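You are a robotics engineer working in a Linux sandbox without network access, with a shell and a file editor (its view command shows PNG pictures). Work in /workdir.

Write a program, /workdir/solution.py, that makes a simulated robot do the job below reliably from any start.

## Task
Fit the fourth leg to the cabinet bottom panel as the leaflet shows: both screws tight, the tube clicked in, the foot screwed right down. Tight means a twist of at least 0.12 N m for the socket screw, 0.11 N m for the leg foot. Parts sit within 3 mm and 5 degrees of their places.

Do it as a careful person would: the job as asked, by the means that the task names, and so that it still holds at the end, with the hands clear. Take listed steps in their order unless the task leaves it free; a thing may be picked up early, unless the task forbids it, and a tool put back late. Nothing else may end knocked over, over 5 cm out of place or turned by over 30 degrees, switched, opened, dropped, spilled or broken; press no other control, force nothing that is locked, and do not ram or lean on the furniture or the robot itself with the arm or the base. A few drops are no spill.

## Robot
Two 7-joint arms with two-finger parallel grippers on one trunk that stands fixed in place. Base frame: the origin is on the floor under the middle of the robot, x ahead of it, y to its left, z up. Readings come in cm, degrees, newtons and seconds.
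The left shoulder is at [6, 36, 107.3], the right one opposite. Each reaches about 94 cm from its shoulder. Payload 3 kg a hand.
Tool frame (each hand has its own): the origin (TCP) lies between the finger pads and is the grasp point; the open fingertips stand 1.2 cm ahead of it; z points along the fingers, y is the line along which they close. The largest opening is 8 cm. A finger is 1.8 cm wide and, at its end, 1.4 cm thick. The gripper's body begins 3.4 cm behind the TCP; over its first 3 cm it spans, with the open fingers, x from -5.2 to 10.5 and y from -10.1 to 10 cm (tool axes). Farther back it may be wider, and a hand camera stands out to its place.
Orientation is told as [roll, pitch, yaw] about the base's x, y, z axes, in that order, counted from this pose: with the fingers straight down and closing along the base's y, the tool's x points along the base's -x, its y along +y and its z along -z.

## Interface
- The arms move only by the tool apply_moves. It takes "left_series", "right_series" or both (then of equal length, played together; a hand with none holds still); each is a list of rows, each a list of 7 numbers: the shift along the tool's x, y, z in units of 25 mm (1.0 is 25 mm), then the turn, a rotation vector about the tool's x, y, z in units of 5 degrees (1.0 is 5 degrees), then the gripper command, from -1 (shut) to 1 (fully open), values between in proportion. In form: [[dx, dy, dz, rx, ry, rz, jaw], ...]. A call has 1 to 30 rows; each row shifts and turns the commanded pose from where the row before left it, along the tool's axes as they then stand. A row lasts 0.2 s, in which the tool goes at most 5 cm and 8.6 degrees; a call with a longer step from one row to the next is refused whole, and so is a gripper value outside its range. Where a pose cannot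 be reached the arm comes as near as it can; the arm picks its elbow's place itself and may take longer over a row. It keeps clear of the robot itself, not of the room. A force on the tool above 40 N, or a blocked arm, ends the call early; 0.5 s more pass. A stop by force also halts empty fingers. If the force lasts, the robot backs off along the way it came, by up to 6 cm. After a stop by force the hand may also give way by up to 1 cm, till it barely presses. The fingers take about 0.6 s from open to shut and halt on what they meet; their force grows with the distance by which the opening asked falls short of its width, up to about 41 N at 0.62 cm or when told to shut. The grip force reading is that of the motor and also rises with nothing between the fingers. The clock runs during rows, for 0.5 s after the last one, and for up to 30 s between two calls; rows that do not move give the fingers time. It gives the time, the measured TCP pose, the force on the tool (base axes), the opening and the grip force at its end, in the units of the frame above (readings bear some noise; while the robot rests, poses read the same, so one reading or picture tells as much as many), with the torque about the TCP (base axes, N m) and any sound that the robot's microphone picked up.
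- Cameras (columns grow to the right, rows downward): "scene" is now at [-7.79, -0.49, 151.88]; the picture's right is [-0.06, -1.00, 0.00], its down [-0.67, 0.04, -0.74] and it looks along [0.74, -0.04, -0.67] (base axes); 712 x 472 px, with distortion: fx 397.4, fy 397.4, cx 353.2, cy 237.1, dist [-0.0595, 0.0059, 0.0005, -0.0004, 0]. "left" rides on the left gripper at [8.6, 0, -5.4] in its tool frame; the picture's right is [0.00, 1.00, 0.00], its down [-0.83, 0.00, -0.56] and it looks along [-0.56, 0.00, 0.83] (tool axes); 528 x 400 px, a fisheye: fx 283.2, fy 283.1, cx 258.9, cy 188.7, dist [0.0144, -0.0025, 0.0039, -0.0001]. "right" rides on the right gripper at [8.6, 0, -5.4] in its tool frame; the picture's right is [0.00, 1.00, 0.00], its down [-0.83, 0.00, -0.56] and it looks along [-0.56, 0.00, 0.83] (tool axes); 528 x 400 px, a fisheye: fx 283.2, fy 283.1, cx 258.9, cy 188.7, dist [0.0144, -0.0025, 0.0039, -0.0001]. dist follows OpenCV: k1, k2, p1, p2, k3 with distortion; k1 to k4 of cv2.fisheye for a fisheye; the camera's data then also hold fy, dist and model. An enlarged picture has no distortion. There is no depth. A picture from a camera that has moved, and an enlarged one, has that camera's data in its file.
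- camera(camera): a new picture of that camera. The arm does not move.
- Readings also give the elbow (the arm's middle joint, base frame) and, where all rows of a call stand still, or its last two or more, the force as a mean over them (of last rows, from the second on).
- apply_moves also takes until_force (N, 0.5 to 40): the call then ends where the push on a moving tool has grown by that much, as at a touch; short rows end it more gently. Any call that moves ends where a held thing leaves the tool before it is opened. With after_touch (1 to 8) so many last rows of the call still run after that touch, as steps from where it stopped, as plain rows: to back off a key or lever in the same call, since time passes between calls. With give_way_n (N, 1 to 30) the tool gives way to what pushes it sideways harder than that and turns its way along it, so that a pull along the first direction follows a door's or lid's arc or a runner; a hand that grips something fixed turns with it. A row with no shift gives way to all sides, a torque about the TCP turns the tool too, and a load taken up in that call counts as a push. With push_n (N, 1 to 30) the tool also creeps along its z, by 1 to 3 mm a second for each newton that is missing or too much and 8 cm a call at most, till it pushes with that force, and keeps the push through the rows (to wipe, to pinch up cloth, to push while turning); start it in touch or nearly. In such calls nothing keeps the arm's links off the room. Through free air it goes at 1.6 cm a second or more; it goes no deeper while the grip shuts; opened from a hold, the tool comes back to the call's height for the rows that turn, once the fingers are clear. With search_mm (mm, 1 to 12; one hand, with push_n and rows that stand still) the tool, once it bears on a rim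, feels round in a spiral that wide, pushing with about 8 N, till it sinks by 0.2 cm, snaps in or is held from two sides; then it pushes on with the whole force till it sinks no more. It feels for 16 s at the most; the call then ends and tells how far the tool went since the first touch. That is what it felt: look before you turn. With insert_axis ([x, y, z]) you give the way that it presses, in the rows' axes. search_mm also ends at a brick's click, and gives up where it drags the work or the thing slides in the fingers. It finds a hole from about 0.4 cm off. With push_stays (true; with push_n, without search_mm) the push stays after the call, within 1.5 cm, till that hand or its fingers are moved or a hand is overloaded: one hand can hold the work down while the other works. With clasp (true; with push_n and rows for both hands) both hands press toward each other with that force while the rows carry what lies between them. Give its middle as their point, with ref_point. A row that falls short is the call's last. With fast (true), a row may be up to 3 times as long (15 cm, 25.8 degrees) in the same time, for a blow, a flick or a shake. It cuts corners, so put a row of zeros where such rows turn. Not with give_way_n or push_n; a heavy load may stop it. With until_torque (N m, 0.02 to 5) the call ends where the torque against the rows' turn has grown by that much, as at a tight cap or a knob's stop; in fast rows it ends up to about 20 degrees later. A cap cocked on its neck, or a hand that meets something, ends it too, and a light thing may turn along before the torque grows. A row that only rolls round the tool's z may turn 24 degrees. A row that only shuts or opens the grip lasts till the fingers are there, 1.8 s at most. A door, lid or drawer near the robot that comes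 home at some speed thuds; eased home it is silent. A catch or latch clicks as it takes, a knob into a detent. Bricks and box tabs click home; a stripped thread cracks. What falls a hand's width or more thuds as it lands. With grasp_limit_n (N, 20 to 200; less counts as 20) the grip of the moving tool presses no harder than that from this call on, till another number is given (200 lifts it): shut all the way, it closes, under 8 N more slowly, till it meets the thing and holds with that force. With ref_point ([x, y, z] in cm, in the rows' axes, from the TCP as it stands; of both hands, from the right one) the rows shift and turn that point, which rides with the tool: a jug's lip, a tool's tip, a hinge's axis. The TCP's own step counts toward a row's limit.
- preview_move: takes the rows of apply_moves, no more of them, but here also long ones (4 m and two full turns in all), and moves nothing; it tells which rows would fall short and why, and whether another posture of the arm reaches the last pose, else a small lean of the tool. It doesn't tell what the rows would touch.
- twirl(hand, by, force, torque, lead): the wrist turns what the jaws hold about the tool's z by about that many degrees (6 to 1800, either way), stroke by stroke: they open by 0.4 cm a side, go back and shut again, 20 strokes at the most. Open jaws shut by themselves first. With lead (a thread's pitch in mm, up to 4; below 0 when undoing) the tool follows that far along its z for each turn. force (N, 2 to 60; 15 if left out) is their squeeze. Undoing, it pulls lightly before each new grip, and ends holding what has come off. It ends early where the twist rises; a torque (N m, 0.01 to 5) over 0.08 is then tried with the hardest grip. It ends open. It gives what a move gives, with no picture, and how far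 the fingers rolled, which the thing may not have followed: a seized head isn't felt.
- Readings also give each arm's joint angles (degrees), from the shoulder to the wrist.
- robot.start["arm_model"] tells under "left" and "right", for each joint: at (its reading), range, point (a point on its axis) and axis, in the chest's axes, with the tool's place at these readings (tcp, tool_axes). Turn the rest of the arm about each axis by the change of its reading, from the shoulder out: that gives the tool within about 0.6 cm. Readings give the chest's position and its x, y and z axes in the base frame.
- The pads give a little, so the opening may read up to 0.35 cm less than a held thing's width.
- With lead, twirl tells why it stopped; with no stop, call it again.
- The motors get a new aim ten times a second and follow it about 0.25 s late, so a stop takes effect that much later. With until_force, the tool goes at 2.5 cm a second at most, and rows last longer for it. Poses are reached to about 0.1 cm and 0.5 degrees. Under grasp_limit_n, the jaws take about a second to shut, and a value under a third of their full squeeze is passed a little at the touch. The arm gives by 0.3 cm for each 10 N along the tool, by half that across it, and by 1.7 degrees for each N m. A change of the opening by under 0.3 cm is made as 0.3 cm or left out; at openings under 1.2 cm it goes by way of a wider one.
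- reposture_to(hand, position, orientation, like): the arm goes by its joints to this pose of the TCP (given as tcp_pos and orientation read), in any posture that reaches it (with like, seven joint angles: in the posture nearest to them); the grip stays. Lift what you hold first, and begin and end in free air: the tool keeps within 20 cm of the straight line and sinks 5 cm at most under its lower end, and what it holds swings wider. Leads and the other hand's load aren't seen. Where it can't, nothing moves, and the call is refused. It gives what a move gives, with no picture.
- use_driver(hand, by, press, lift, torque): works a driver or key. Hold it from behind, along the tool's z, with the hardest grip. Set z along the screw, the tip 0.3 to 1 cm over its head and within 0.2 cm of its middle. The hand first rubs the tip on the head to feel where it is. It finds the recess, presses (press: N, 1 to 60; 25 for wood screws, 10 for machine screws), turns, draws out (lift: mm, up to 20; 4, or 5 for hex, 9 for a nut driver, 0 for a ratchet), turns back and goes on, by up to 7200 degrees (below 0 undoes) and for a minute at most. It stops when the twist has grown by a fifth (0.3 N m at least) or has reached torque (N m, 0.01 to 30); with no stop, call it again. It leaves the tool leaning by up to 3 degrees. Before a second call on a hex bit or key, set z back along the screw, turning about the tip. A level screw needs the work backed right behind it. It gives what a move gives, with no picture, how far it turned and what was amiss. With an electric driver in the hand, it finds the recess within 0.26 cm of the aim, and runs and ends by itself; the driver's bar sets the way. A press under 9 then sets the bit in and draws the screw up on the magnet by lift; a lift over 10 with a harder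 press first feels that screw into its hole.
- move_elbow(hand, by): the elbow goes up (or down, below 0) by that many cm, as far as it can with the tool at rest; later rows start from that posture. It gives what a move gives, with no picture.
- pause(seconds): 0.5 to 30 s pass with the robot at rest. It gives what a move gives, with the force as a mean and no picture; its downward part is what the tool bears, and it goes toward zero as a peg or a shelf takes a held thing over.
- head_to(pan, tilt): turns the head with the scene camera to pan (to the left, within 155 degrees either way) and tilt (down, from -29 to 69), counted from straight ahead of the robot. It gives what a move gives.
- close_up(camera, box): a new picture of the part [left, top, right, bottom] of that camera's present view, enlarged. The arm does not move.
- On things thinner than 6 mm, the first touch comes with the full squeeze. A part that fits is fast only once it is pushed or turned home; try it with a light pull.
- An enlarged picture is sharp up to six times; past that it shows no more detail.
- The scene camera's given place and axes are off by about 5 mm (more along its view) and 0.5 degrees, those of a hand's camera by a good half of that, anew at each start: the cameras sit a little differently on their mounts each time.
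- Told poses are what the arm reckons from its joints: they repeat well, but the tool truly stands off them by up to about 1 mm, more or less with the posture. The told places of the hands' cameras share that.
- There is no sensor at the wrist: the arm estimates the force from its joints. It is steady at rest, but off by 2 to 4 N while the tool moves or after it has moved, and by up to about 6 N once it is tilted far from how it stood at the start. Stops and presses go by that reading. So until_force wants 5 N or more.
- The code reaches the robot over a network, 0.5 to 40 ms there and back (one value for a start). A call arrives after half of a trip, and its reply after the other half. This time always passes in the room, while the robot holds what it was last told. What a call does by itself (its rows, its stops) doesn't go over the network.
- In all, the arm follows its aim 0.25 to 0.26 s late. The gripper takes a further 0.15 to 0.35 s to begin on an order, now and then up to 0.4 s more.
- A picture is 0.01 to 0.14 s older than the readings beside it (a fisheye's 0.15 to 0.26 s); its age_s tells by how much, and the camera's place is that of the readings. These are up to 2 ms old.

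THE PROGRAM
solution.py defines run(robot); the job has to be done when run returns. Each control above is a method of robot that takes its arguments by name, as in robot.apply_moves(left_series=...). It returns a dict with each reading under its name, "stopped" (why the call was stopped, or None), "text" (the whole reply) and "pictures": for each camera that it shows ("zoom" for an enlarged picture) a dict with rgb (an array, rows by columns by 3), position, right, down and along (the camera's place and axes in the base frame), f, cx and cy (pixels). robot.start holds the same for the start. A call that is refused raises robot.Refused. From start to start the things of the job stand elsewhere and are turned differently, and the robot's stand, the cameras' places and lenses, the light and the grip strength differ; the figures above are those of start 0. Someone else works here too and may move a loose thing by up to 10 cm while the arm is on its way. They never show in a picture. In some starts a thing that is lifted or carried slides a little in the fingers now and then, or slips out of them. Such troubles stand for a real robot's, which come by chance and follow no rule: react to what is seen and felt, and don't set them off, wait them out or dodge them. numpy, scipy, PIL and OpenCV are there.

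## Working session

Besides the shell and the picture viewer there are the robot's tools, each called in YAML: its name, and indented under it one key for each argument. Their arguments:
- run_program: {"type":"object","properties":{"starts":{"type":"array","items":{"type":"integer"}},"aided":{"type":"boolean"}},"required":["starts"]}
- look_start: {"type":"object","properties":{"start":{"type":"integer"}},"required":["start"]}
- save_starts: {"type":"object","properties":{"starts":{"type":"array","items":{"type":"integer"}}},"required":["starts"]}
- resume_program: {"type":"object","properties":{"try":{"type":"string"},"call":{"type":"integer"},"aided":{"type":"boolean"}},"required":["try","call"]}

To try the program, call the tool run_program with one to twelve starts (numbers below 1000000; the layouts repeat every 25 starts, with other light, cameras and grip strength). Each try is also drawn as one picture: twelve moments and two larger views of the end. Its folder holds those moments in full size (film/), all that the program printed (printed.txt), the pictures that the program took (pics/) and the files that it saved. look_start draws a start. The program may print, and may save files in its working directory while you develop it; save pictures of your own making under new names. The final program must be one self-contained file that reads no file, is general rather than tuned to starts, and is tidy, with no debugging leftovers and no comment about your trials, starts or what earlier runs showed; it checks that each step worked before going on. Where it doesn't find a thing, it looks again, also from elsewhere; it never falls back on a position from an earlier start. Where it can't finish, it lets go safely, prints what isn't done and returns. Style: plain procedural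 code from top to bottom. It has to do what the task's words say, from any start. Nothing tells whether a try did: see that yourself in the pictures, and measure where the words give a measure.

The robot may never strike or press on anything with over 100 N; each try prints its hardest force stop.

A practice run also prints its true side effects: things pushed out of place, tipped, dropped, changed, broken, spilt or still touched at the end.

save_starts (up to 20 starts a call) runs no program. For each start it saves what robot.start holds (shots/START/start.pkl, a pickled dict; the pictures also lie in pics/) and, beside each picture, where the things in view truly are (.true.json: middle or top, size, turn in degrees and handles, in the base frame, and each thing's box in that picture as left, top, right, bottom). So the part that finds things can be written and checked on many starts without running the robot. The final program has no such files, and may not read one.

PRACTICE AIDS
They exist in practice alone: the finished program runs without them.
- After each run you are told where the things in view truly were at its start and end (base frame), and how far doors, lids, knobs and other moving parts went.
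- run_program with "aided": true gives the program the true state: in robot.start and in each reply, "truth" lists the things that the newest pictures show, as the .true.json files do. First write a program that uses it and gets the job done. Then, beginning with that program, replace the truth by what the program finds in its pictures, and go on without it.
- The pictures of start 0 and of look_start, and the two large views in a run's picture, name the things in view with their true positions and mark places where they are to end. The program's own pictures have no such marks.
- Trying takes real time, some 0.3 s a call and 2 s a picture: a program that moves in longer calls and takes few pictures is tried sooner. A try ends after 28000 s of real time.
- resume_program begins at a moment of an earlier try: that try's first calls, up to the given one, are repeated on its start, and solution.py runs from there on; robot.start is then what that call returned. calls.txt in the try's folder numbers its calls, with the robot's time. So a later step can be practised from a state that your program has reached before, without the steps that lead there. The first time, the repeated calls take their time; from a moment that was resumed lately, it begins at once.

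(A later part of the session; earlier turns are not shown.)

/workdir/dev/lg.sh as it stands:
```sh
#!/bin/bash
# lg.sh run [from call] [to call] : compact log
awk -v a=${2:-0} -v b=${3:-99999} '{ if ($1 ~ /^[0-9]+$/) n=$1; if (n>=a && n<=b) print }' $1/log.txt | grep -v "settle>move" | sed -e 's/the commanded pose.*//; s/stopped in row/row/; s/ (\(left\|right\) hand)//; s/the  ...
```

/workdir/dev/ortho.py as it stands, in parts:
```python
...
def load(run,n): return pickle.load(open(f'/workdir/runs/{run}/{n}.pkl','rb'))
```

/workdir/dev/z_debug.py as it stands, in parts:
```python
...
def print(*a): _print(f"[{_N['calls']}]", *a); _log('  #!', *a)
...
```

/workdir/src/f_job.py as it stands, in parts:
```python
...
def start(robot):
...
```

View /workdir/my/a.png

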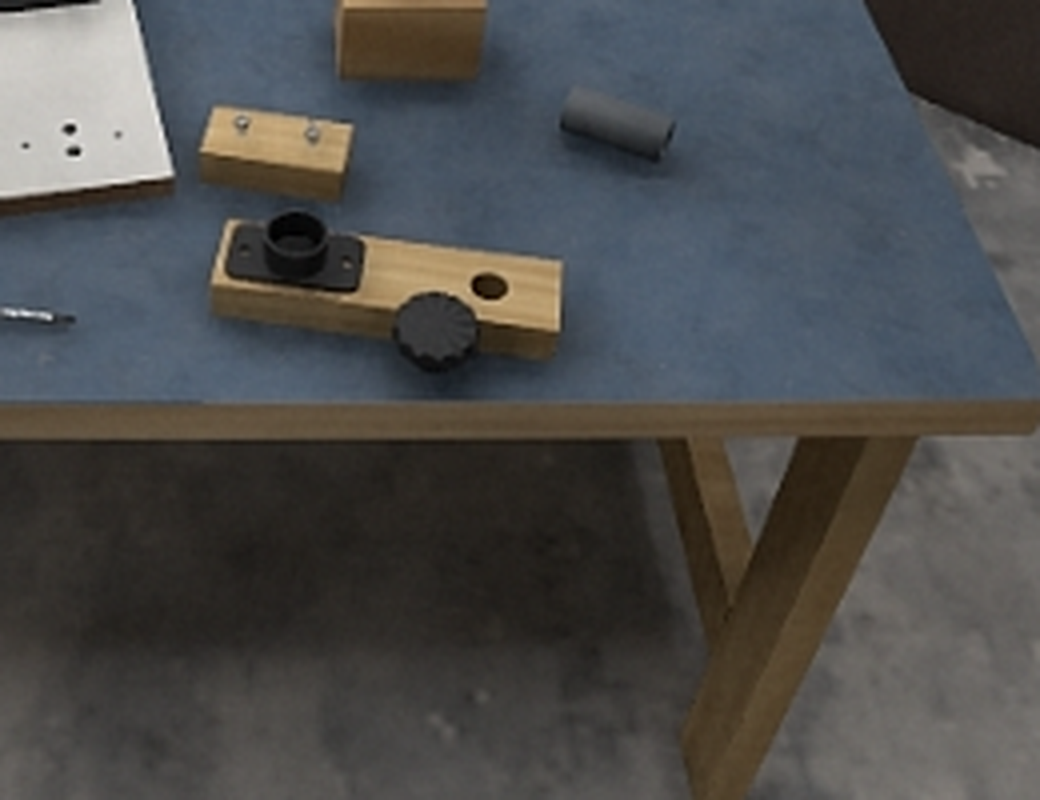

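```bash
cd /workdir; cat src/d_looking.py
```

```text
# ---------------------------------------------------------------- looking

LENSES = {}                                   # a full picture of each camera
MOUNTS = {}                                   # the told pose of each hand camera in its tool frame
FAULTS = {'scene': LEVEL, 'left': LEVEL, 'right': LEVEL}  # each camera's true pose, seen from its told one
SLIDE = 2.1                                   # how far a load is taken to slide down in the fingers at the most


def around(points, margin):
    """The corners of boxes about the points."""
    corners = np.array(list(itertools.product((-1, 1), repeat=3))) * margin
    return (np.atleast_2d(points)[:, None] + corners).reshape(-1, 3)


def look(camera, points):
    """An enlarged picture that shows the points, with the hand's own fingers and load marked as hidden."""
    lens = LENSES[camera]
    if camera == 'scene':
        local = apply(inv(camera_pose(lens) @ FAULTS[camera]), points)
        flat = local[:, :2] / local[:, 2:]
    else:
        command('pause', seconds=0.5)
        local = apply(inv(tool(camera) @ MOUNTS[camera]), points)
        side = norm(local[:, :2], axis=1, keepdims=True) + 1e-6
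        flat = local[:, :2] / side * np.arctan2(side, local[:, 2:])
    pixels = flat * lens['f'] + [lens['cx'], lens['cy']]
    size = np.array(lens['rgb'].shape[1::-1])
    low = np.clip(pixels.min(0), 0, size - 60)
    high = np.clip(pixels.max(0), low + 60, size)
    view = make_view(command('close_up', camera=camera, box=[int(edge) for edge in (*low, *high)])['pictures']['zoom'])
    if camera != 'scene':
        view['pose'][:3, 3] = (tool(camera) @ MOUNTS[camera])[:3, 3]
    view['pose'] = view['pose'] @ FAULTS[camera]
    if camera != 'scene':
        margin = int(0.12 * pixels_per_cm(view, tool(camera)[:3, 3]))
        view['fingers'] = view['hidden'] = silhouette(view, fingers(width(camera)), tool(camera) @ shift(z=-0.3), margin)
        if camera in HELD:
            name, in_hand = HELD[camera]
            view['hidden'] = view['fingers'] | silhouette(view, SHAPES[name], tool(camera) @ in_hand, margin)
    return view


def loose(names):
    """Those of the things that should be lying somewhere on the table."""
    return [name for name in names if name not in DONE and all(name != load[0] for load in HELD.values())]


def missing(name):
    return f'the {name} is not where it was'


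def survey():
    """Find everything with the head camera. What still is where it was known to be keeps its pose."""
    for hand in SIDE:
        park(hand)
    left, right = EDGES.get('left', 66), EDGES.get('right', -60)
    corners = [(53, min(left, 75), TABLE), (53, max(right, -65), TABLE), (95, 0, TABLE + 24)]
    view = look('scene', np.array(corners))
    evidence = table_evidence(view)
    for name in [name for name in THINGS if name in PLACES]:
        pose, share = refine_standing(view, evidence, name, PLACES[name])
        if share > 0.45 and gaps(outline(coloured(name), pose), SHAPES[name], PLACES[name]).max() < 2:
            explain(view, evidence, name, pose)
        else:
            del PLACES[name]
    for names in SEARCH_ORDER:
        # What the head camera has twice mistaken is left to the hands' cameras.
        sought = [name for name in loose(names) if name not in PLACES and TROUBLES.count(missing(name)) < 2]
        for name, pose in seek(view, evidence, sought, 0.25).items():
            PLACES[name] = pose
            explain(view, evidence, name, pose)


def notice(view, sought=None):
    """Correct the poses of the things that a hand camera's picture shows. Gives the names of those seen."""
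    evidence = table_evidence(view)
    seen = []
    for name in [name for name in THINGS if name in PLACES]:
        known = PLACES[name]
        points = apply(known, np.vstack([part['inner'] for part in coloured(name)]))
        shown = in_picture(view, points).mean()
        judged = shown > 0.45 and (name == sought or name not in ('panel', 'driver'))
        if judged:
            fits = [refine_standing(view, evidence, name, known)]
            if (name in ('foot', 'tube') or name == sought and LET_GO[name] and name != 'panel') and shown > 0.9:
                other = search(view, evidence, name, possible_rests(name, middle(SHAPES[name], known)))
                if other[1] > 0.4:
                    fits.append(other)
            scores = [agreement(view, evidence, SHAPES[name], pose)[0] for pose, _ in fits]
            pose, share = fits[-1] if scores[-1] > 1.03 * scores[0] else fits[0]
            if share > (0.45 if name == 'tube' else 0.6):
                PLACES[name] = pose @ turn(X, 180) if name == 'tube' and pose[:3, 2] @ known[:3, 2] < 0 else pose
                seen.append(name)
        if shown > 0 and (name in seen or not judged):
            explain(view, evidence, name, PLACES[name])
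    return seen, evidence


def sight(hand, name):
    """Look at the thing from where the hand is. It is trouble if it is gone or has been moved."""
    before = middle(SHAPES[name], PLACES[name])
    view = look(hand, around(outline(SHAPES[name], PLACES[name]), [5, 5, 0]))
    seen, evidence = notice(view, name)
    if name not in seen:
        del PLACES[name]
        raise Trouble(missing(name))
    if norm(middle(SHAPES[name], PLACES[name]) - before) > 4.5:
        raise Trouble(f'the {name} has been moved')
    return view, evidence


def view_poses(point, spot, yaws=range(0, 360, 15), leans=(0, -15, 15, -30, 30)):
    """Tool poses, with costs, that have the point at the given spot of the tool frame."""
    return [(abs(lean) / 8, pointing(point, yaw, lean) @ shift(*-np.array(spot, float))) for yaw in yaws for lean in leans]


def go_to_any(hand, options, ignore=()):
    """Go to the best of the poses. Gives that pose."""
    opening, load = max(OPENING[hand], width(hand)), HELD.get(hand)
    options = [(cost + detour(hand, pose), pose) for cost, pose in options]
    ranked = best_first(options, lambda pose: strain(hand, [pose], opening, load, ignore))
    for _, pose in itertools.islice(ranked, 8):
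        if travel(hand, pose):
            return pose
    raise Trouble(f'the {hand} hand finds no place to go to')


def inspect(name):
    """Look down on the thing with the nearer hand's camera, which tells better how it lies."""
    point = middle(SHAPES[name], PLACES[name])
    hand = 'right' if point[1] < 5 else 'left'
    park(OTHER[hand])
    go_to_any(hand, view_poses(point, (0, 0, 18 if name == 'driver' else 12)))
    sight(hand, name)


def ensure_known(name):
    """Find a thing whose place is not known: with the head camera, then from above with the hands' cameras."""
    if name not in PLACES:
        survey()
    for hand, y in (('right', -8), ('right', -32), ('left', 14), ('left', 42)):
        if name not in PLACES and hand not in HELD:
            park(OTHER[hand])
            spot = np.array([78, y, TABLE])
            go_to_any(hand, view_poses(spot, (-6, 0, 28), yaws=(0,), leans=(0, 15)))
            view = look(hand, around(spot, [22, 20, 0]))
            PLACES.update(seek(view, notice(view)[1], [name], 0.4))
    if name not in PLACES:
        raise Trouble(f'the {name} is not to be found')


def sight_holes():
    """Measure the seat's holes from where the left hand is. Gives the picture and the holes' pixels."""
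    view = look('left', around(seat()[:3, 3], [6.5, 6.5, 0]))
    found = find_holes(view, seat())
    if not found:
        del PLACES['panel']
        raise Trouble('the holes for the socket are not where they were')
    PLACES['panel'] = found[0] @ inv(SEAT)
    return view, found[1]


def align_head_camera():
    """Measure the seat, and shift all that the head camera has found by the error that it made there."""
    park('right')
    rough = seat()[:3, 3]
    go_to_any('left', view_poses(rough, (0, 0, 19)))
    sight_holes()
    error = shift(*seat()[:3, 3] - rough)
    PLACES.update({name: error @ pose for name, pose in PLACES.items() if name != 'panel'})
    EDGES.update(near=EDGES['near'] + error[0, 3], left=EDGES['left'] + error[1, 3], right=EDGES['right'] + error[1, 3])
    FAULTS['scene'] = inv(camera_pose(LENSES['scene'])) @ error @ camera_pose(LENSES['scene']) @ FAULTS['scene']


def calibrate_hand_camera():
    """Find how the left camera truly sits, from four views of the seat's holes."""
    park('right')
    point = seat()[:3, 3]

    def stations(yaw):
        return [pointing(point, yaw + half_turn) @ shift(*-np.array(spot))
                for half_turn, spot in ((0, (2, 4, 17)), (0, (0, 0, 5)), (-180, (0, 0, 5)), (-180, (2, 4, 17)))]

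    options = [(0, stations(yaw)) for yaw in range(0, 360, 10)]
    options = [(detour('left', poses[0]), poses) for _, poses in options]
    _, poses = next(best_first(options, lambda poses: strain('left', poses, 8)), (0, []))
    shots = []
    for pose in poses:
        go('left', pose)
        shots.append(sight_holes())
    if not shots:
        raise Trouble('the seat cannot be seen from all sides')

    def residuals(values):
        fault = shift(*values[:3]) @ turn(values[3:6])
        holes = apply(shift(*values[6:9]) @ seat() @ turn(Z, values[9]), PEG_HOLES + SCREW_HOLES)
        misses = [back_project(dict(view, pose=view['pose'] @ fault), pixels, holes[0, 2]) - holes for view, pixels in shots]
        return np.r_[np.ravel(misses) / 0.015, values[:3] / (0.3, 0.3, 0.6), values[3:6] / 0.4, values[8] / 0.04]

    fit = least_squares(residuals, np.zeros(10))
    if np.abs(fit.fun[:-7]).max() * 0.015 > 0.15:
        raise Trouble('the panel moved while it was measured')
    FAULTS['left'] = FAULTS['left'] @ shift(*fit.x[:3]) @ turn(fit.x[3:6])
    PLACES['panel'] = shift(*fit.x[6:9]) @ seat() @ turn(Z, fit.x[9]) @ inv(SEAT)


def sight_seat(yaws=range(0, 360, 15)):
    """Look past the left hand's load at the seat, and measure the holes or the socket there."""
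    load = HELD.get('left')
    depth = max(11, outline(SHAPES[load[0]], load[1])[:, 2].max() + (TUBE_TOP + 3 if 'tube' in DONE else 6)) if load else 11
    go_to_any('left', view_poses(seat()[:3, 3], (5, 0, depth), yaws, (0, 15)))
    if 'socket' not in DONE:
        return sight_holes()[0]
    view = look('left', around(outline(SHAPES['socket'], seat()), [1.2, 1.2, 0]))
    pose, share = fit_socket(view, seat())
    if share < 0.5:
        del PLACES['panel']
        raise Trouble('the socket is not where it was')
    PLACES['panel'] = pose @ inv(SEAT)
    return view


def fit_socket(view, expected):
    if 'tube' in DONE:
        view = dict(view, hidden=view['hidden'] | silhouette(view, leg()[2:3], expected, 12))
    return fit_outline(view, SHAPES['socket'], slid(expected), (0.5, 0.5, 5), (1.2, 0.5, 0.2, 0.1))


def feel_length():
    """Touch the panel with the driver's tip, which shows if the driver has slid along in the fingers."""
    above, in_hand = tool('left'), HELD['left'][1]
    height = (above @ in_hand)[2, 3] - seat()[2, 3]
    slide = (touch_down('left', height + 2.5) @ in_hand)[2, 3] - seat()[2, 3]
    if 0.3 < abs(slide) < SLIDE + 0.5:
        HELD['left'] = 'driver', in_hand @ shift(z=-slide)
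    move('left', above)


def show_load(margin):
    """Hold the left hand's load over the white panel. Gives a picture of its end."""
    name, in_hand = HELD['left']
    points = outline(SHAPES[name], in_hand)
    tip = np.array([0, 0, points[:, 2].max()])
    slide = SLIDE * (name != 'screw')
    sight_line = tip - MOUNTS['left'][:3, 3]
    options = [(cost + height / 6 + norm(spot) / 8, pose)
               for spot in ((0, 0), (2, -4), (-2, -4), (3, 0), (-3, 0), (2, 4), (-2, 4)) for height in (2 + 0.7 * slide, 6, 9)
               for cost, pose in view_poses(apply(PLACES['panel'], (*spot, PANEL_TOP)),
                                            tip + sight_line * height / sight_line[2], range(0, 360, 30), (0, 15))]
    go_to_any('left', options)
    if name == 'driver':
        feel_length()
    points = points[points[:, 2] > tip[2] - 4.5]
    view = look('left', around(apply(tool('left'), np.vstack([points, points + slide * Z])), margin))
    view['hidden'] = view['fingers'] | silhouette(view, SHAPES['panel'][2:], PLACES['panel'], 8)
    return view


def measure_load():
    """See how the left hand's load sits in the fingers."""
    view = show_load(2.0 if HELD['left'][0] == 'driver' else 0.9)
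    here, (name, in_hand) = tool('left'), HELD['left']

    def posed(slide):
        return lambda values: (here @ shift(*values[:3]) @ about(0.6 * Z, turn([*values[3:5], 0]))
                               @ shift(z=slide) @ in_hand @ turn(Z, values[5]))

    if name == 'driver':
        tip, contrast = find_tip(view, here @ in_hand)
        pivot = apply(here, -6 * Z)
        pose = about(pivot, swing(apply(here, in_hand[:3, 3]) - pivot, tip - pivot)) @ here @ in_hand
        shown = contrast > 0.025
    else:
        spreads = (0.05, 0.06, 0.1, 15, 5, 5) if name == 'screw' else (0.25, 0.06, 0.4, 1, 7, 7)
        fits = [fit_outline(view, CLOSE_SHAPES[name], posed(slide), spreads, (0.8, 0.4, 0.2, 0.1))
                for slide in ([0] if name == 'screw' else np.linspace(0, SLIDE, 4))]
        pose, share = next(fit for fit in fits if fit[1] > max(share for _, share in fits) - 0.06)
        shown = share > 0.35
        if name == 'screw':
            # Its hole sets a slightly leaning screw straight, so the hand need not make up for all of the lean.
            lean = turn_vector(swing(pose[:3, 2], (here @ in_hand)[:3, 2]))
            pose = about(pose[:3, 3], turn(unit(lean), min(norm(lean) / 2, 2.5))) @ pose
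    if not shown:
        raise Trouble(f'the {name} does not show in the fingers as it should')
    HELD['left'] = name, inv(here) @ pose


def sight_tool_block():
    """Look down on the tool block with the right camera. The driver stands in its middle."""
    park('left')
    go_to_any('right', view_poses(apply(PLACES['tool block'], 7 * Z), (-14, 0, 22), (0, 15, -15), (0, 15)))
    sight('right', 'tool block')
    block = PLACES['tool block']
    PLACES['driver'] = shift(*block[:3, 3]) @ turn(Z, wrap(heading(block[:3, 0]), 90)) @ STANCES['driver'][0]


def check_driver(hand, name):
    """Seen from the side, the driver's distance is unsure, so this only checks that it is still there."""
    known = PLACES[name]
    sight(hand, name)
    if distance(PLACES[name], known) > 2:
        raise Trouble('the driver has been moved')
    PLACES[name] = known


def screws_in_block(view, evidence):
    """The poses of the screws that stand in their block. They may lean in their holes."""
    block = PLACES['screw block']
    evidence = {'steel': np.where(silhouette(view, SHAPES['screw block'][1:], block), evidence['steel'], -0.3)}
    shown = [rod('steel', 0.57, 0.8, 1.6)] + SHAPES['screw'][2:]
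    fits = [refine(view, evidence, shown, lambda values: shift(*values[:2]) @ block @ shift(*stand)
                   @ about(0.3 * Z, turn([*values[2:], 0])), (0.06, 0.06, 12, 12), stiffness=0.01) for stand in SCREW_STANDS]
    return [pose for pose, share in fits if share > 0.5 and angle_between(pose[:3, 2], Z) < 32]


def sight_screw(hand, name):
    """Look at the screw block, and measure the screw that is nearest to the one aimed at.

    A leaning screw is noted as upright over its tip, with y along its lean: fingers that close that way set it straight.
    """
    screws = screws_in_block(*sight(hand, 'screw block'))
    if not screws:
        raise BlockEmpty('there is no screw in the block')
    pose = min(screws, key=lambda pose: distance(pose, PLACES[name]))
    height, across = (0.2, pose[:3, 2]) if angle_between(pose[:3, 2], Z) > 6.5 else (1.8, tool(hand)[:3, 1])
    PLACES[name] = shift(*apply(pose, height * Z) - height * Z) @ turn(Z, heading(across) - 90)


def sight_fallen_screw(hand, name, least=0.0):
    """Correct the fallen screw's pose. Gives False if it does not show from where the hand is."""
    point = middle(SHAPES[name], PLACES[name])
    pose, likeness = spot_screw(look(hand, around(point, [3.5, 3.5, 0])), point, least)
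    if likeness > 0.22:
        PLACES[name] = pose
    return likeness > 0.22


def find_fallen_screw():
    """Look down from all sides where a screw has left the hand or may have been knocked over, then farther off."""
    park('right')
    points = LET_GO['screw'][:-4:-1] + [PLACES['screw block'][:3, 3]]
    stations = [(point, yaw) for yaw in (-120, 60, -30, 150) for point in points]
    stations += [(points[0] + (x, y, 0), -90) for x, y in ((0, 22), (0, -22), (-16, 10), (-16, -10), (12, 10), (12, -10))]
    for point, yaw in stations:
        PLACES.pop('screw', None)
        point = np.array([*point[:2], TABLE])
        with contextlib.suppress(Trouble):
            go_to_any('left', view_poses(point, (0, 0, 20), range(yaw - 45, yaw + 46, 15), (0, 15, -15)))
            pose, likeness = spot_screw(look('left', around(point, [15, 15, 0])), point, 0.21)
            if likeness > 0.2:
                point = middle(SHAPES['screw'], pose)
                options = [(cost + depth / 3 - 6 * min(room(np.linspace(point, (aim @ MOUNTS['left'])[:3, 3], 15)[2:]), 1.2), aim)
                           for depth in (9, 14) for cost, aim in view_poses(point, (3, 0, depth))]
                go_to_any('left', options)
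                PLACES['screw'] = pose
                if sight_fallen_screw('left', 'screw', 0.01 if pose[2, 2] < -0.5 else 0):
                    LET_GO['screw'].append(point)
                    return
    raise Trouble('a screw is not to be found')


def sight_stand(stand):
    """Look past the left hand's load at a hole of the screw block. Gives the pose of a screw that stands in it."""
    mouth = apply(PLACES['screw block'], (*stand[:2], 3))
    go_to_any('left', view_poses(mouth, (6, 0, 9), leans=(0, 15)))
    spots = [centre for centre, _ in round_spots(look('left', around(mouth, [2, 2, 0])), mouth) if norm(centre - mouth) < 1.5]
    if not spots:
        raise Trouble('the screw block is not where it was')
    return shift(*spots[0][:2], TABLE + stand[2])


def end_views(hand):
    """Tool poses, with costs, from which the camera has a free view of an end of the tube."""
    ends = [end for end in (PLACES['tube'], PLACES['tube'] @ turn(X, 180)) if end[2, 2] > -0.5]
    for end, azimuth, elevation, yaw in itertools.product(ends, (0, -25, 25), (40, 55, 68), range(0, 360, 30)):
        point = apply(end, [0, 0, TUBE_LENGTH / 2])
        bearing = heading(end[:3, 2] if end[2, 2] < 0.5 else SHOULDER[hand] - point) + azimuth
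        way = (turn(Z, bearing) @ turn(Y, -elevation))[:3, 0]
        upright = pointing(point, yaw)
        aim = swing((upright @ MOUNTS[hand] @ turn(X, 10))[:3, 2], -way) @ upright
        aim[:3, 3] += point + 15 * way - (aim @ MOUNTS[hand])[:3, 3]
        space = room(point + np.outer(range(2, 15), way), ['tube'])
        if space > 1.4:
            yield abs(azimuth) / 20 + elevation / 8 + angle_between(aim[:3, 2], -Z) / 20 + 15 * max(1.8 - space, 0), aim


def face_tube():
    """Look at one end of the tube, and turn its known pose so that z points to the countersunk end."""
    for _ in range(3):
        axis = PLACES['tube'][:3, 2]
        hand = 'right' if PLACES['tube'][1, 3] < 10 else 'left'
        park(OTHER[hand])
        go_to_any(hand, list(end_views(hand)))
        sight(hand, 'tube')
        if abs(PLACES['tube'][:3, 2] @ axis) > 0.9:
            break
    else:
        raise Trouble('the tube does not lie as it seemed')
    eye = (tool(hand) @ MOUNTS[hand])[:3, 3]
    pose = max((PLACES['tube'], PLACES['tube'] @ turn(X, 180)), key=lambda pose: pose[:3, 2] @ (eye - pose[:3, 3]))
    end = pose @ shift(z=TUBE_LENGTH / 2)
    view = look(hand, around(end[:3, 3], 1.9))
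    countersunk = fit_tube_end(view, end, COUNTERSUNK_END) > fit_tube_end(view, end, CHAMFERED_END) - 0.06
    PLACES['tube'] = pose if countersunk else pose @ turn(X, 180)
```

```bash
cd /workdir; W=175 dev/lg.sh runs/062_start190 300 480 | grep -v "outline share\|look close_up" | cut -c1-200 | head -120
```

```text
 # seen screw block err [ 0.02 -0.06 0. ] tilt 0.0/0 yaw 0.3
 # seen tube err [1.07 0.3 0.05] tilt 0.0/0 yaw -65.5
 # tube end 0.648
 # tube end 0.656
304 t431 lift>take>travel R [ 79.23 -15.86 89.41] [ 0 -15 8] F[-1 0 0] w5.2 j[ 9 -12 36 14]
 # seen screw block err [ 0.06 -0.03 0. ] tilt 0.0/0 yaw 0.6
 # seen tube err [0.64 0.01 0.05] tilt 0.0/0 yaw -43.5
308 t433 lift>take>travel R [ 78.78 -15.88 89.51] [ 0 -15 0] F[-1 2 1] w5.2 j[ 7 -14 37 24]
310 t436 take>grip>move R [ 81.41 -15.85 79.77] [ 0 -15 0] F[-1 -2 0] w5.2 j[ 5 -14 33 24]
311 t438 take>grip>set_opening R [ 81.38 -15.82 79.8 ] [ 0 -15 0] F[-2 -2 1] w3.3 j[ 5 -14 33 24]
312 t440 lift>take>lift_off R [ 81.01 -15.81 83.77] [ 0 -15 0] F[-3 1 0] w3.3 j[ 6 -14 35 24]
314 t442 set_down>go_over>travel R [74.02 3.72 81.76] [ 0 -15 -21] F[-2 -1 1] w3.3 j[ -2 -14 46 63]
315 t444 carry>set_down>move R [74. 3.73 79.79] [ 0 -15 -22] F[-3 -1 2] w3.3 j[ -3 -14 45 64] |stopped: row 8: TOUCH; 
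316 t445 set_down>release>set_opening R [74.03 3.62 79.78] [ 0 -15 -22] F[-3 -1 2] w5.2 j[ -3 -14 44 64]
317 t446 set_down>release>move R [72.51 4.22 85.51] [ 0 -15 -22] F[-1 0 2] w5.2 j[ -3 -14 46 64]
319 t450 take>park>travel R [ 40.19 -54.96 103.87] [ 0 0 -22] F[-1 0 0] w5.2 j[-25 -14 57 3]
321 t455 fetch>take>travel L [73.95 3.77 89.86] [ 0 0 -111] F[-1 0 2] w5.15 j[ 18 -15 62 -79]
 # seen parts block err [0.02 0.02 0. ] tilt 0.0/0 yaw -0.3
 # seen screw block err [0.08 0.07 0. ] tilt 0.0/0 yaw 0.4
 # seen tube err [-0.05 -0.16 0.05] tilt 0.0/0 yaw -18.8
325 t458 fetch>take>travel L [73.31 3.55 89.75] [ 0 0 -117] F[-1 0 1] w5.15 j[ 19 -16 60 -83]
327 t460 take>grip>move L [73.34 3.71 79.76] [ 0 0 -117] F[-3 0 2] w5.15 j[ 17 -18 53 -83]
328 t462 take>grip>set_opening L [73.35 3.68 79.75] [ 0 0 -117] F[-3 -1 1] w3.3 j[ 17 -18 53 -83]
329 t463 take>lift_off>move L [73.39 3.64 83.67] [ 0 0 -117] F[-2 -2 1] w3.3 j[ 18 -17 56 -83]
331 t465 sight_seat>go_to_any>travel L [75.33 17.69 93.74] [ 0 0 -118] F[ 0 -1 0] w0.0 j[ 19 -14 60 -95] |stopped: row 7: the held thing left the tool; 
 #! Trouble: the tube slipped out of the left hand
332 t467 recover>move L [75.29 17.64 98.77] [ 0 0 -118] F[-2 -1 -1] w0.0 j[ 20 -13 65 -96]
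334 t470 survey>park>travel L [ 40.02 55.02 103.96] [ 0 0 -110] F[-2 -1 0] w0.0 j[ -2 -1 56 -139]
337 t475 face_tube>go_to_any>travel R [75.44 4.56 84.1 ] [-11 -24 -3] F[-1 -1 1] w5.2 j[ -1 -32 47 59]
 # seen screw block err [-0.08 -0.18 0. ] tilt 0.0/0 yaw 0.2
 # seen tube err [ 0.14 -0.24 0. ] tilt 90.0/90 yaw -89.7
 # tube end 0.655
 # tube end 0.904
343 t512 lift>take>travel R [73.24 6.68 84.02] [ 0 38 140] F[-2 -1 2] w7.98 j[ 11 -55 62 -74]
 # seen screw block err [0.17 0.41 0. ] tilt 0.0/0 yaw 0.6
 # seen tube err [0.19 0.35 0. ] tilt 90.0/90 yaw 89.8
 #! Trouble: no hand can move the tube
346 t545 recover>move R [73.29 6.59 89.07] [ 0 38 140] F[-2 -2 2] w7.98 j[ 11 -54 65 -76]
348 t549 survey>park>travel R [ 40.13 -55.08 103.88] [ 0 0 110] F[-2 1 1] w7.98 j[ -17 -8 56 -133]
 # after tube err [0.19 0.35 0. ] tilt 90.0/90 yaw 89.8 [([80.3, 2.2, 75.7], 90)]
351 t554 face_tube>go_to_any>travel R [75.66 4.98 83.53] [-11 -24 -3] F[-2 -3 5] w7.98 j[-19 -11 45 50]
 # seen screw block err [-0.14 -0.16 0. ] tilt 0.0/0 yaw 0.2
 # seen tube err [ 0.11 -0.25 0. ] tilt 90.0/90 yaw -89.2
 # tube end 0.657
 # tube end 0.903
357 t591 lift>take>travel R [73.24 6.66 84.07] [ 0 38 141] F[-2 0 2] w7.98 j[ -2 -43 57 -78]
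 # seen screw block err [0.15 0.43 0. ] tilt 0.0/0 yaw 0.5
 # seen tube err [0.16 0.35 0. ] tilt 90.0/90 yaw 89.8
361 t626 push_out>park>travel R [ 39.83 -54.96 103.97] [ 0 0 110] F[0 1 1] w7.98 j[ -30 -16 58 -126]
362 t627 carry>push_out>set_opening L [ 39.99 55. 103.97] [ 0 0 -110] F[-3 0 1] w0.0 j[ -2 -1 56 -138]
364 t632 carry>push_out>travel L [74.4 2.54 81.3 ] [ 0 -15 -15] F[-3 -2 0] w0.0 j[ 15 -25 32 27]
365 t634 carry>push_out>move L [74.43 2.48 76.08] [ 0 -15 -15] F[-2 0 0] w0.0 j[ 14 -28 29 29]
366 t638 carry>push_out>move L [81.34 2.59 76.08] [ 0 -15 -15] F[-2 0 -1] w0.0 j[ 16 -24 41 19]
367 t638 carry>push_out>move L [81.39 2.68 80.95] [ 0 -15 -15] F[-3 0 -2] w0.0 j[ 16 -24 43 20]
 #! Trouble: the tube had to be pushed into the open
368 t640 recover>move L [81.41 2.66 86.03] [ 0 -15 -15] F[-2 0 0] w0.0 j[ 17 -22 46 19]
370 t644 survey>park>travel L [ 39.73 54.69 104.09] [ 0 0 -15] F[-2 -2 1] w0.0 j[ 6 3 56 -46]
 # after tube err [-0.41 -0.28 0.1 ] tilt 90.0/90 yaw -87.2 [([85.9, 0.3, 75.6], 90)]
373 t649 face_tube>go_to_any>travel R [79.39 0.65 83.83] [ 15 -23 -56] F[-1 -2 1] w7.98 j[-40 19 41 82]
 # seen tool block err [-0.47 0.14 0. ] tilt 0.0/0 yaw 1.2
 # seen screw block err [-0.39 0.09 0. ] tilt 0.0/0 yaw 0.3
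 # seen tube err [-0.42 0. 0.1 ] tilt 90.0/90 yaw -89.9
 # tube end 0.685
 # tube end 0.900
379 t686 take>park>travel R [ 40.06 -54.76 104.27] [ 0 0 -53] F[-3 2 0] w7.98 j[-56 -41 70 57]
380 t688 take>park>reposture reposture_to R [ 40.02 -54.97 103.97] [ 0 0 -53] F[-1 -1 1] w7.98 j[ 1 0 56 24]
382 t692 lift>take>travel L [80.22 1.75 85.11] [ 0 -30 -16] F[-2 -2 -1] w5.2 j[ 9 -28 20 28]
 # seen screw block err [0.03 0.01 0. ] tilt 0.0/0 yaw 0.1
 # seen tube err [-0.17 0.04 0.1 ] tilt 90.0/90 yaw -88.8
386 t701 lift>take>travel L [78.64 3.05 83.63] [ 10 45 173] F[-3 -3 -3] w5.2 j[ 11 -94 2 -87] |stopped: row 24: the arm was blocked (forearm on something outside); 
 #! Trouble: row 24: the arm was blocked (forearm on something outside); 
387 t703 recover>move L [78.58 3.18 88.52] [ 10 45 173] F[-2 -2 0] w5.2 j[ 15 -85 4 -97]
389 t706 survey>park>travel L [ 40.08 54.94 104.04] [ 0 0 -110] F[ 0 -1 -1] w5.2 j[ -1 0 56 -139]
392 t711 face_tube>go_to_any>travel R [80.16 0.56 84.09] [ 10 -24 -27] F[-2 -1 1] w7.98 j[ 16 -44 38 79]
 # seen tool block err [-0.35 0.02 0. ] tilt 0.0/0 yaw 2.9
 # seen screw block err [-0.2 -0.08 0. ] tilt 0.0/0 yaw 0.3
 # seen tube err [-0.16 -0.14 0.1 ] tilt 90.0/90 yaw -88.0
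 # tube end 0.670
 # tube end 0.905
 #! Trouble: no hand can move the tube
397 t745 recover>move R [80.2 0.52 89.05] [ 10 -25 -27] F[-2 -1 0] w7.98 j[ 17 -43 40 78]
399 t749 survey>park>travel R [ 39.95 -54.98 103.78] [ 0 0 -25] F[-2 1 2] w7.98 j[ 7 4 55 -8]
 # after tube err [-0.16 -0.14 0.1 ] tilt 90.0/90 yaw -88.0 [([85.9, 0.3, 75.6], 90)]
402 t758 lift>take>travel L [78.55 2.94 83.8 ] [ 10 44 174] F[-2 -1 -2] w5.2 j[ -3 -76 -4 -94] |stopped: row 21: the arm was blocked; 
 #! Trouble: row 21: the arm was blocked; 
403 t760 recover>move L [78.46 2.9 88.75] [ 10 44 174] F[-3 0 -2] w5.2 j[ 6 -71 0 -104]
405 t764 survey>park>travel L [ 40.04 55.08 103.81] [ 0 0 -110] F[-3 -2 -1] w5.2 j[ -12 -6 56 -135]
408 t769 face_tube>go_to_any>travel R [80.38 0.18 84.05] [ 11 -24 -28] F[-3 -2 -1] w7.98 j[ 14 -42 35 78]
 # seen tool block err [-0.31 0.02 0. ] tilt 0.0/0 yaw 1.7
 # seen screw block err [-0.21 -0.07 0. ] tilt 0.0/0 yaw 0.1
 # seen tube err [-0.17 -0.13 0.1 ] tilt 90.0/90 yaw -88.7
 # tube end 0.652
 # tube end 0.898
414 t806 take>park>travel R [ 40.17 -54.95 104.04] [ 0 0 -25] F[-2 -2 2] w7.98 j[ 8 4 56 -8]
416 t811 lift>take>travel L [78.7 3.09 83.54] [ 11 45 173] F[-2 -1 -2] w5.2 j[ -11 -49 -11 -115]
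 # seen screw block err [-0.01 0.03 0. ] tilt 0.0/0 yaw 0.2
 # seen tube err [-0.06 0.04 0.1 ] tilt 90.0/90 yaw -89.5
420 t814 lift>take>travel L [78.76 3.29 83.34] [ 11 45 172] F[-2 0 -2] w5.2 j[ -10 -50 -10 -116]
 #! Trouble: row 2: the arm was blocked; 
422 t817 recover>move L [79.59 2.93 88.08] [ 11 45 172] F[-2 -2 -2] w5.2 j[ -2 -52 -5 -120]
424 t821 survey>park>travel L [ 40.09 54.94 104.02] [ 0 0 -110] F[-1 -2 -1] w5.2 j[ -25 -13 58 -128]
427 t826 face_tube>go_to_any>travel R [79.56 0.79 84. ] [ 14 -24 -56] F[-2 0 0] w7.98 j[ 16 -48 50 109]
 # seen tool block err [-0.39 0.08 0. ] tilt 0.0/0 yaw 1.3
 # seen screw block err [-0.32 0.1 0. ] tilt 0.0/0 yaw 0.0
 # seen tube err [-0.33 0.03 0.1 ] tilt 90.0/90 yaw -89.1
 # tube end 0.676
 # tube end 0.888
433 t862 take>park>travel R [ 40. -55.11 103.77] [ 0 0 -53] F[-2 0 1] w7.98 j[ 4 3 55 22]
435 t866 lift>take>travel L [80.77 3.01 85.13] [ -9 -30 -11] F[-3 -1 0] w5.2 j[-5 17 15 -2]
 # seen screw block err [0.03 0.02 0. ] tilt 0.0/0 yaw 0.4
 # seen tube err [-0.16 0.06 0.1 ] tilt 90.0/90 yaw -88.6
439 t875 lift>take>travel L [78.64 3.2 83.24] [ 10 44 173] F[-4 -2 -2] w5.2 j[ -11 -55 -10 -109]
 # seen screw block err [0.01 0.06 0. ] tilt 0.0/0 yaw 0.3
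 # seen tube err [-0.04 0.05 0.1 ] tilt 90.0/90 yaw -89.7
443 t878 lift>take>travel L [78.72 3.2 83.47] [ 10 44 172] F[-4 -2 -3] w5.2 j[ -8 -56 -9 -112]
 #! Trouble: row 2: the arm was blocked (forearm on something outside); 
445 t881 recover>move L [79.55 3.11 88.56] [ 11 45 172] F[-2 -3 0] w5.2 j[ 1 -57 -4 -117]
447 t884 survey>park>travel L [ 40. 54.9 104.02] [ 0 0 -110] F[ 0 -4 0] w5.2 j[ -19 -10 57 -132]
450 t889 face_tube>go_to_any>travel R [79.55 0.93 83.94] [ 14 -23 -56] F[-2 1 2] w7.98 j[ 18 -50 51 109]
 # seen tool block err [-0.41 0.13 0. ] tilt 0.0/0 yaw 1.5
```

```bash
cd /workdir; python3 - <<'E'
import pickle
r=pickle.load(open('runs/062_start190/replies.pkl','rb'))
for n,name,k,x,s in r:
    if n in (382,386,402,416,420,421,443,444) :
        print(n,name,x.get('stopped'),x['left_tcp_pos'],x['left_orientation'],x['left_joint angles'],x['left_elbow'],x['left_force'])
        if n==386:
            for t in x['truth']: print('   ',t['name'],t['centre'],t.get('yaw'))
E
ls runs/062_start190/film; tail -30 runs/062_start190/printed.txt | cut -c1-200; grep -n "blocked" runs/0[56]*/printed.txt | cut -c1-200
```

```text
382 apply_moves None [80.22, 1.75, 85.11] [-0.3, -29.7, -16.0] [17.2, 54.6, 8.9, 78.3, -28.0, 19.6, 28.5] [34.7, 25.78, 119.0] [-2.3, -2.4, -1.2]
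386 apply_moves stopped in row 24 (left hand): the arm was blocked (forearm on something outside); the commanded pose is now the measured one [78.64, 3.05, 83.63] [10.2, 45.3, 172.6] [9.5, 56.9, 11.4, 77.8, -93.9, 2.4, -87.1] [36.2, 29.29, 117.79] [-2.7, -3.0, -2.8]
    cabinet bottom panel [72.3, 30.9, 80.1] 91.0
    leg socket [81.1, 43.1, 76.7] -89.0
    socket screw [81.0, 46.4, 75.7] 104.0
    socket screw [81.1, 39.8, 75.7] 177.0
    leg tube [85.9, 0.3, 75.6] 74.0
    leg foot [72.9, -19.9, 75.8] -156.0
    screw block [79.6, -5.2, 75.5] -103.0
    way bar (green end pushed in: it drives in; red: o [89.1, -14.0, 84.9] None
    leg parts block [68.4, -12.3, 75.5] -94.0
    electric cross screwdriver shaft [89.4, -14.0, 79.5] None
    tool block [89.4, -14.1, 77.5] -90.0
    electric cross screwdriver [89.7, -14.0, 89.9] -95.0
    leaflet [110.7, 23.5, 87.3] -97.0
402 apply_moves stopped in row 21 (left hand): the arm was blocked; the commanded pose is now the measured one [78.55, 2.94, 83.8] [10.5, 44.4, 173.5] [20.0, 55.5, -3.3, 80.2, -75.7, -4.3, -94.1] [35.01, 25.99, 118.4] [-2.2, -0.7, -1.7]
416 apply_moves None [78.7, 3.09, 83.54] [10.9, 44.8, 172.8] [26.6, 55.9, -11.3, 85.2, -49.2, -10.6, -115.3] [34.18, 23.7, 118.3] [-1.6, -1.3, -1.7]
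420 apply_moves None [78.76, 3.29, 83.34] [10.6, 44.7, 172.2] [25.7, 56.0, -10.3, 85.0, -49.8, -10.5, -116.0] [34.31, 23.99, 118.21] [-1.8, 0.1, -2.2]
421 apply_moves stopped in row 2 (left hand): the arm was blocked; the commanded pose is now the measured one [79.49, 2.75, 83.13] [11.0, 45.1, 172.4] [24.6, 57.7, -8.7, 82.3, -49.7, -9.5, -116.6] [34.82, 24.21, 117.29] [-2.1, -0.6, -0.9]
443 apply_moves None [78.72, 3.2, 83.47] [10.5, 44.5, 171.5] [23.6, 56.0, -8.2, 83.6, -56.5, -9.3, -111.5] [34.6, 24.69, 118.21] [-3.5, -1.7, -2.6]
444 apply_moves stopped in row 2 (left hand): the arm was blocked (forearm on something outside); the commanded pose is now the measured one [79.56, 3.01, 83.68] [10.7, 45.3, 171.7] [22.8, 57.1, -7.2, 81.4, -56.3, -8.8, -112.1] [35.0, 24.9, 117.58] [-3.9, -1.5, -1.2]
00_0s.png
01_33s.png
02_68s.png
03_105s.png
04_150s.png
05_208s.png
06_370s.png
07_545s.png
08_801s.png
09_971s.png
10_1184s.png
11_1344s.png
[174] Trouble: the screw block slipped out of the right hand
[175] Trouble: stopped in row 1 (right hand): the held thing left the tool; the commanded pose is now the measured one
[331] Trouble: the tube slipped out of the left hand
[345] Trouble: no hand can move the tube
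[367] Trouble: the tube had to be pushed into the open
[386] Trouble: stopped in row 24 (left hand): the arm was blocked (forearm on something outside); the commanded pose is now the measured one
[396] Trouble: no hand can move the tube
[402] Trouble: stopped in row 21 (left hand): the arm was blocked; the commanded pose is now the measured one
[421] Trouble: stopped in row 2 (left hand): the arm was blocked; the commanded pose is now the measured one
[444] Trouble: stopped in row 2 (left hand): the arm was blocked (forearm on something outside); the commanded pose is now the measured one
[550] Trouble: the left hand did not get hold of the foot
[572] Trouble: the foot slipped out of the left hand
[659] Trouble: the screwdriver slipped out of the left hand
[675] Trouble: the screwdriver slipped out of the left hand
[696] The leg is fitted.
runs/062_start190/printed.txt:6:[386] Trouble: stopped in row 24 (left hand): the arm was blocked (forearm on something outside); the commanded pose is now the measured one
runs/062_start190/printed.txt:8:[402] Trouble: stopped in row 21 (left hand): the arm was blocked; the commanded pose is now the measured one
runs/062_start190/printed.txt:9:[421] Trouble: stopped in row 2 (left hand): the arm was blocked; the commanded pose is now the measured one
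runs/062_start190/printed.txt:10:[444] Trouble: stopped in row 2 (left hand): the arm was blocked (forearm on something outside); the commanded pose is now the measured one
```

View /workdir/runs/062_start190/film/08_801s.png

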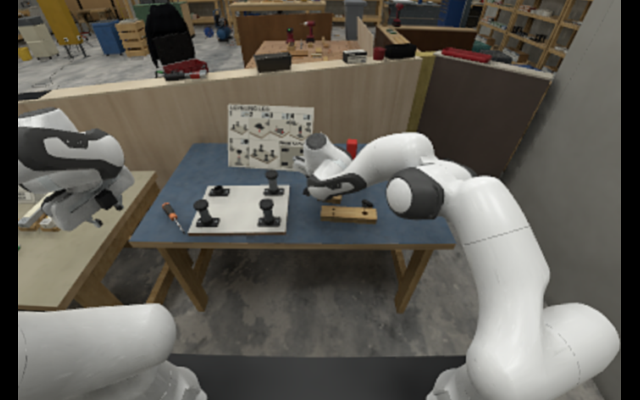

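```bash
cd /workdir; python3 - <<'E'
import pickle, numpy as np
s=pickle.load(open('shots/0/start.pkl','rb')) if __import__('os').path.exists('shots/0/start.pkl') else None
import pprint; pprint.pprint(s['arm_model']['left'],width=200)
E
```

```text
{'at': [15.7, -1.88, 5.62, 116.5, 0.18, 65.43, 21.31],
 'axis': [[0.0, 0.0, -1.0], [0.2706, 0.9627, 0.0], [0.0316, -0.0089, -0.9995], [0.3636, 0.9315, 0.0032], [-0.8473, 0.3293, 0.4167], [0.3624, 0.932, 0.0003], [0.0007, -0.0006, 1.0]],
 'point': [[6.0, 36.0, 0.0], [6.0, 36.0, 0.0], [5.0, 36.28, 31.58], [12.68, 33.28, 31.85], [48.41, 19.36, 23.35], [48.41, 19.36, 23.35], [56.61, 16.18, 12.64]],
 'range': [[-164.0, 164.0], [-99.0, 99.0], [-164.0, 164.0], [6.0, 174.0], [-164.0, 164.0], [-33.0, 179.0], [-209.0, 119.0]],
 'slides': [False, False, False, False, False, False, False],
 'tcp': [56.6, 16.19, 2.64],
 'tool_axes': [[-1.0, -0.0011, 0.0007], [-0.0011, 1.0, 0.0006], [-0.0007, 0.0006, -1.0]]}
```

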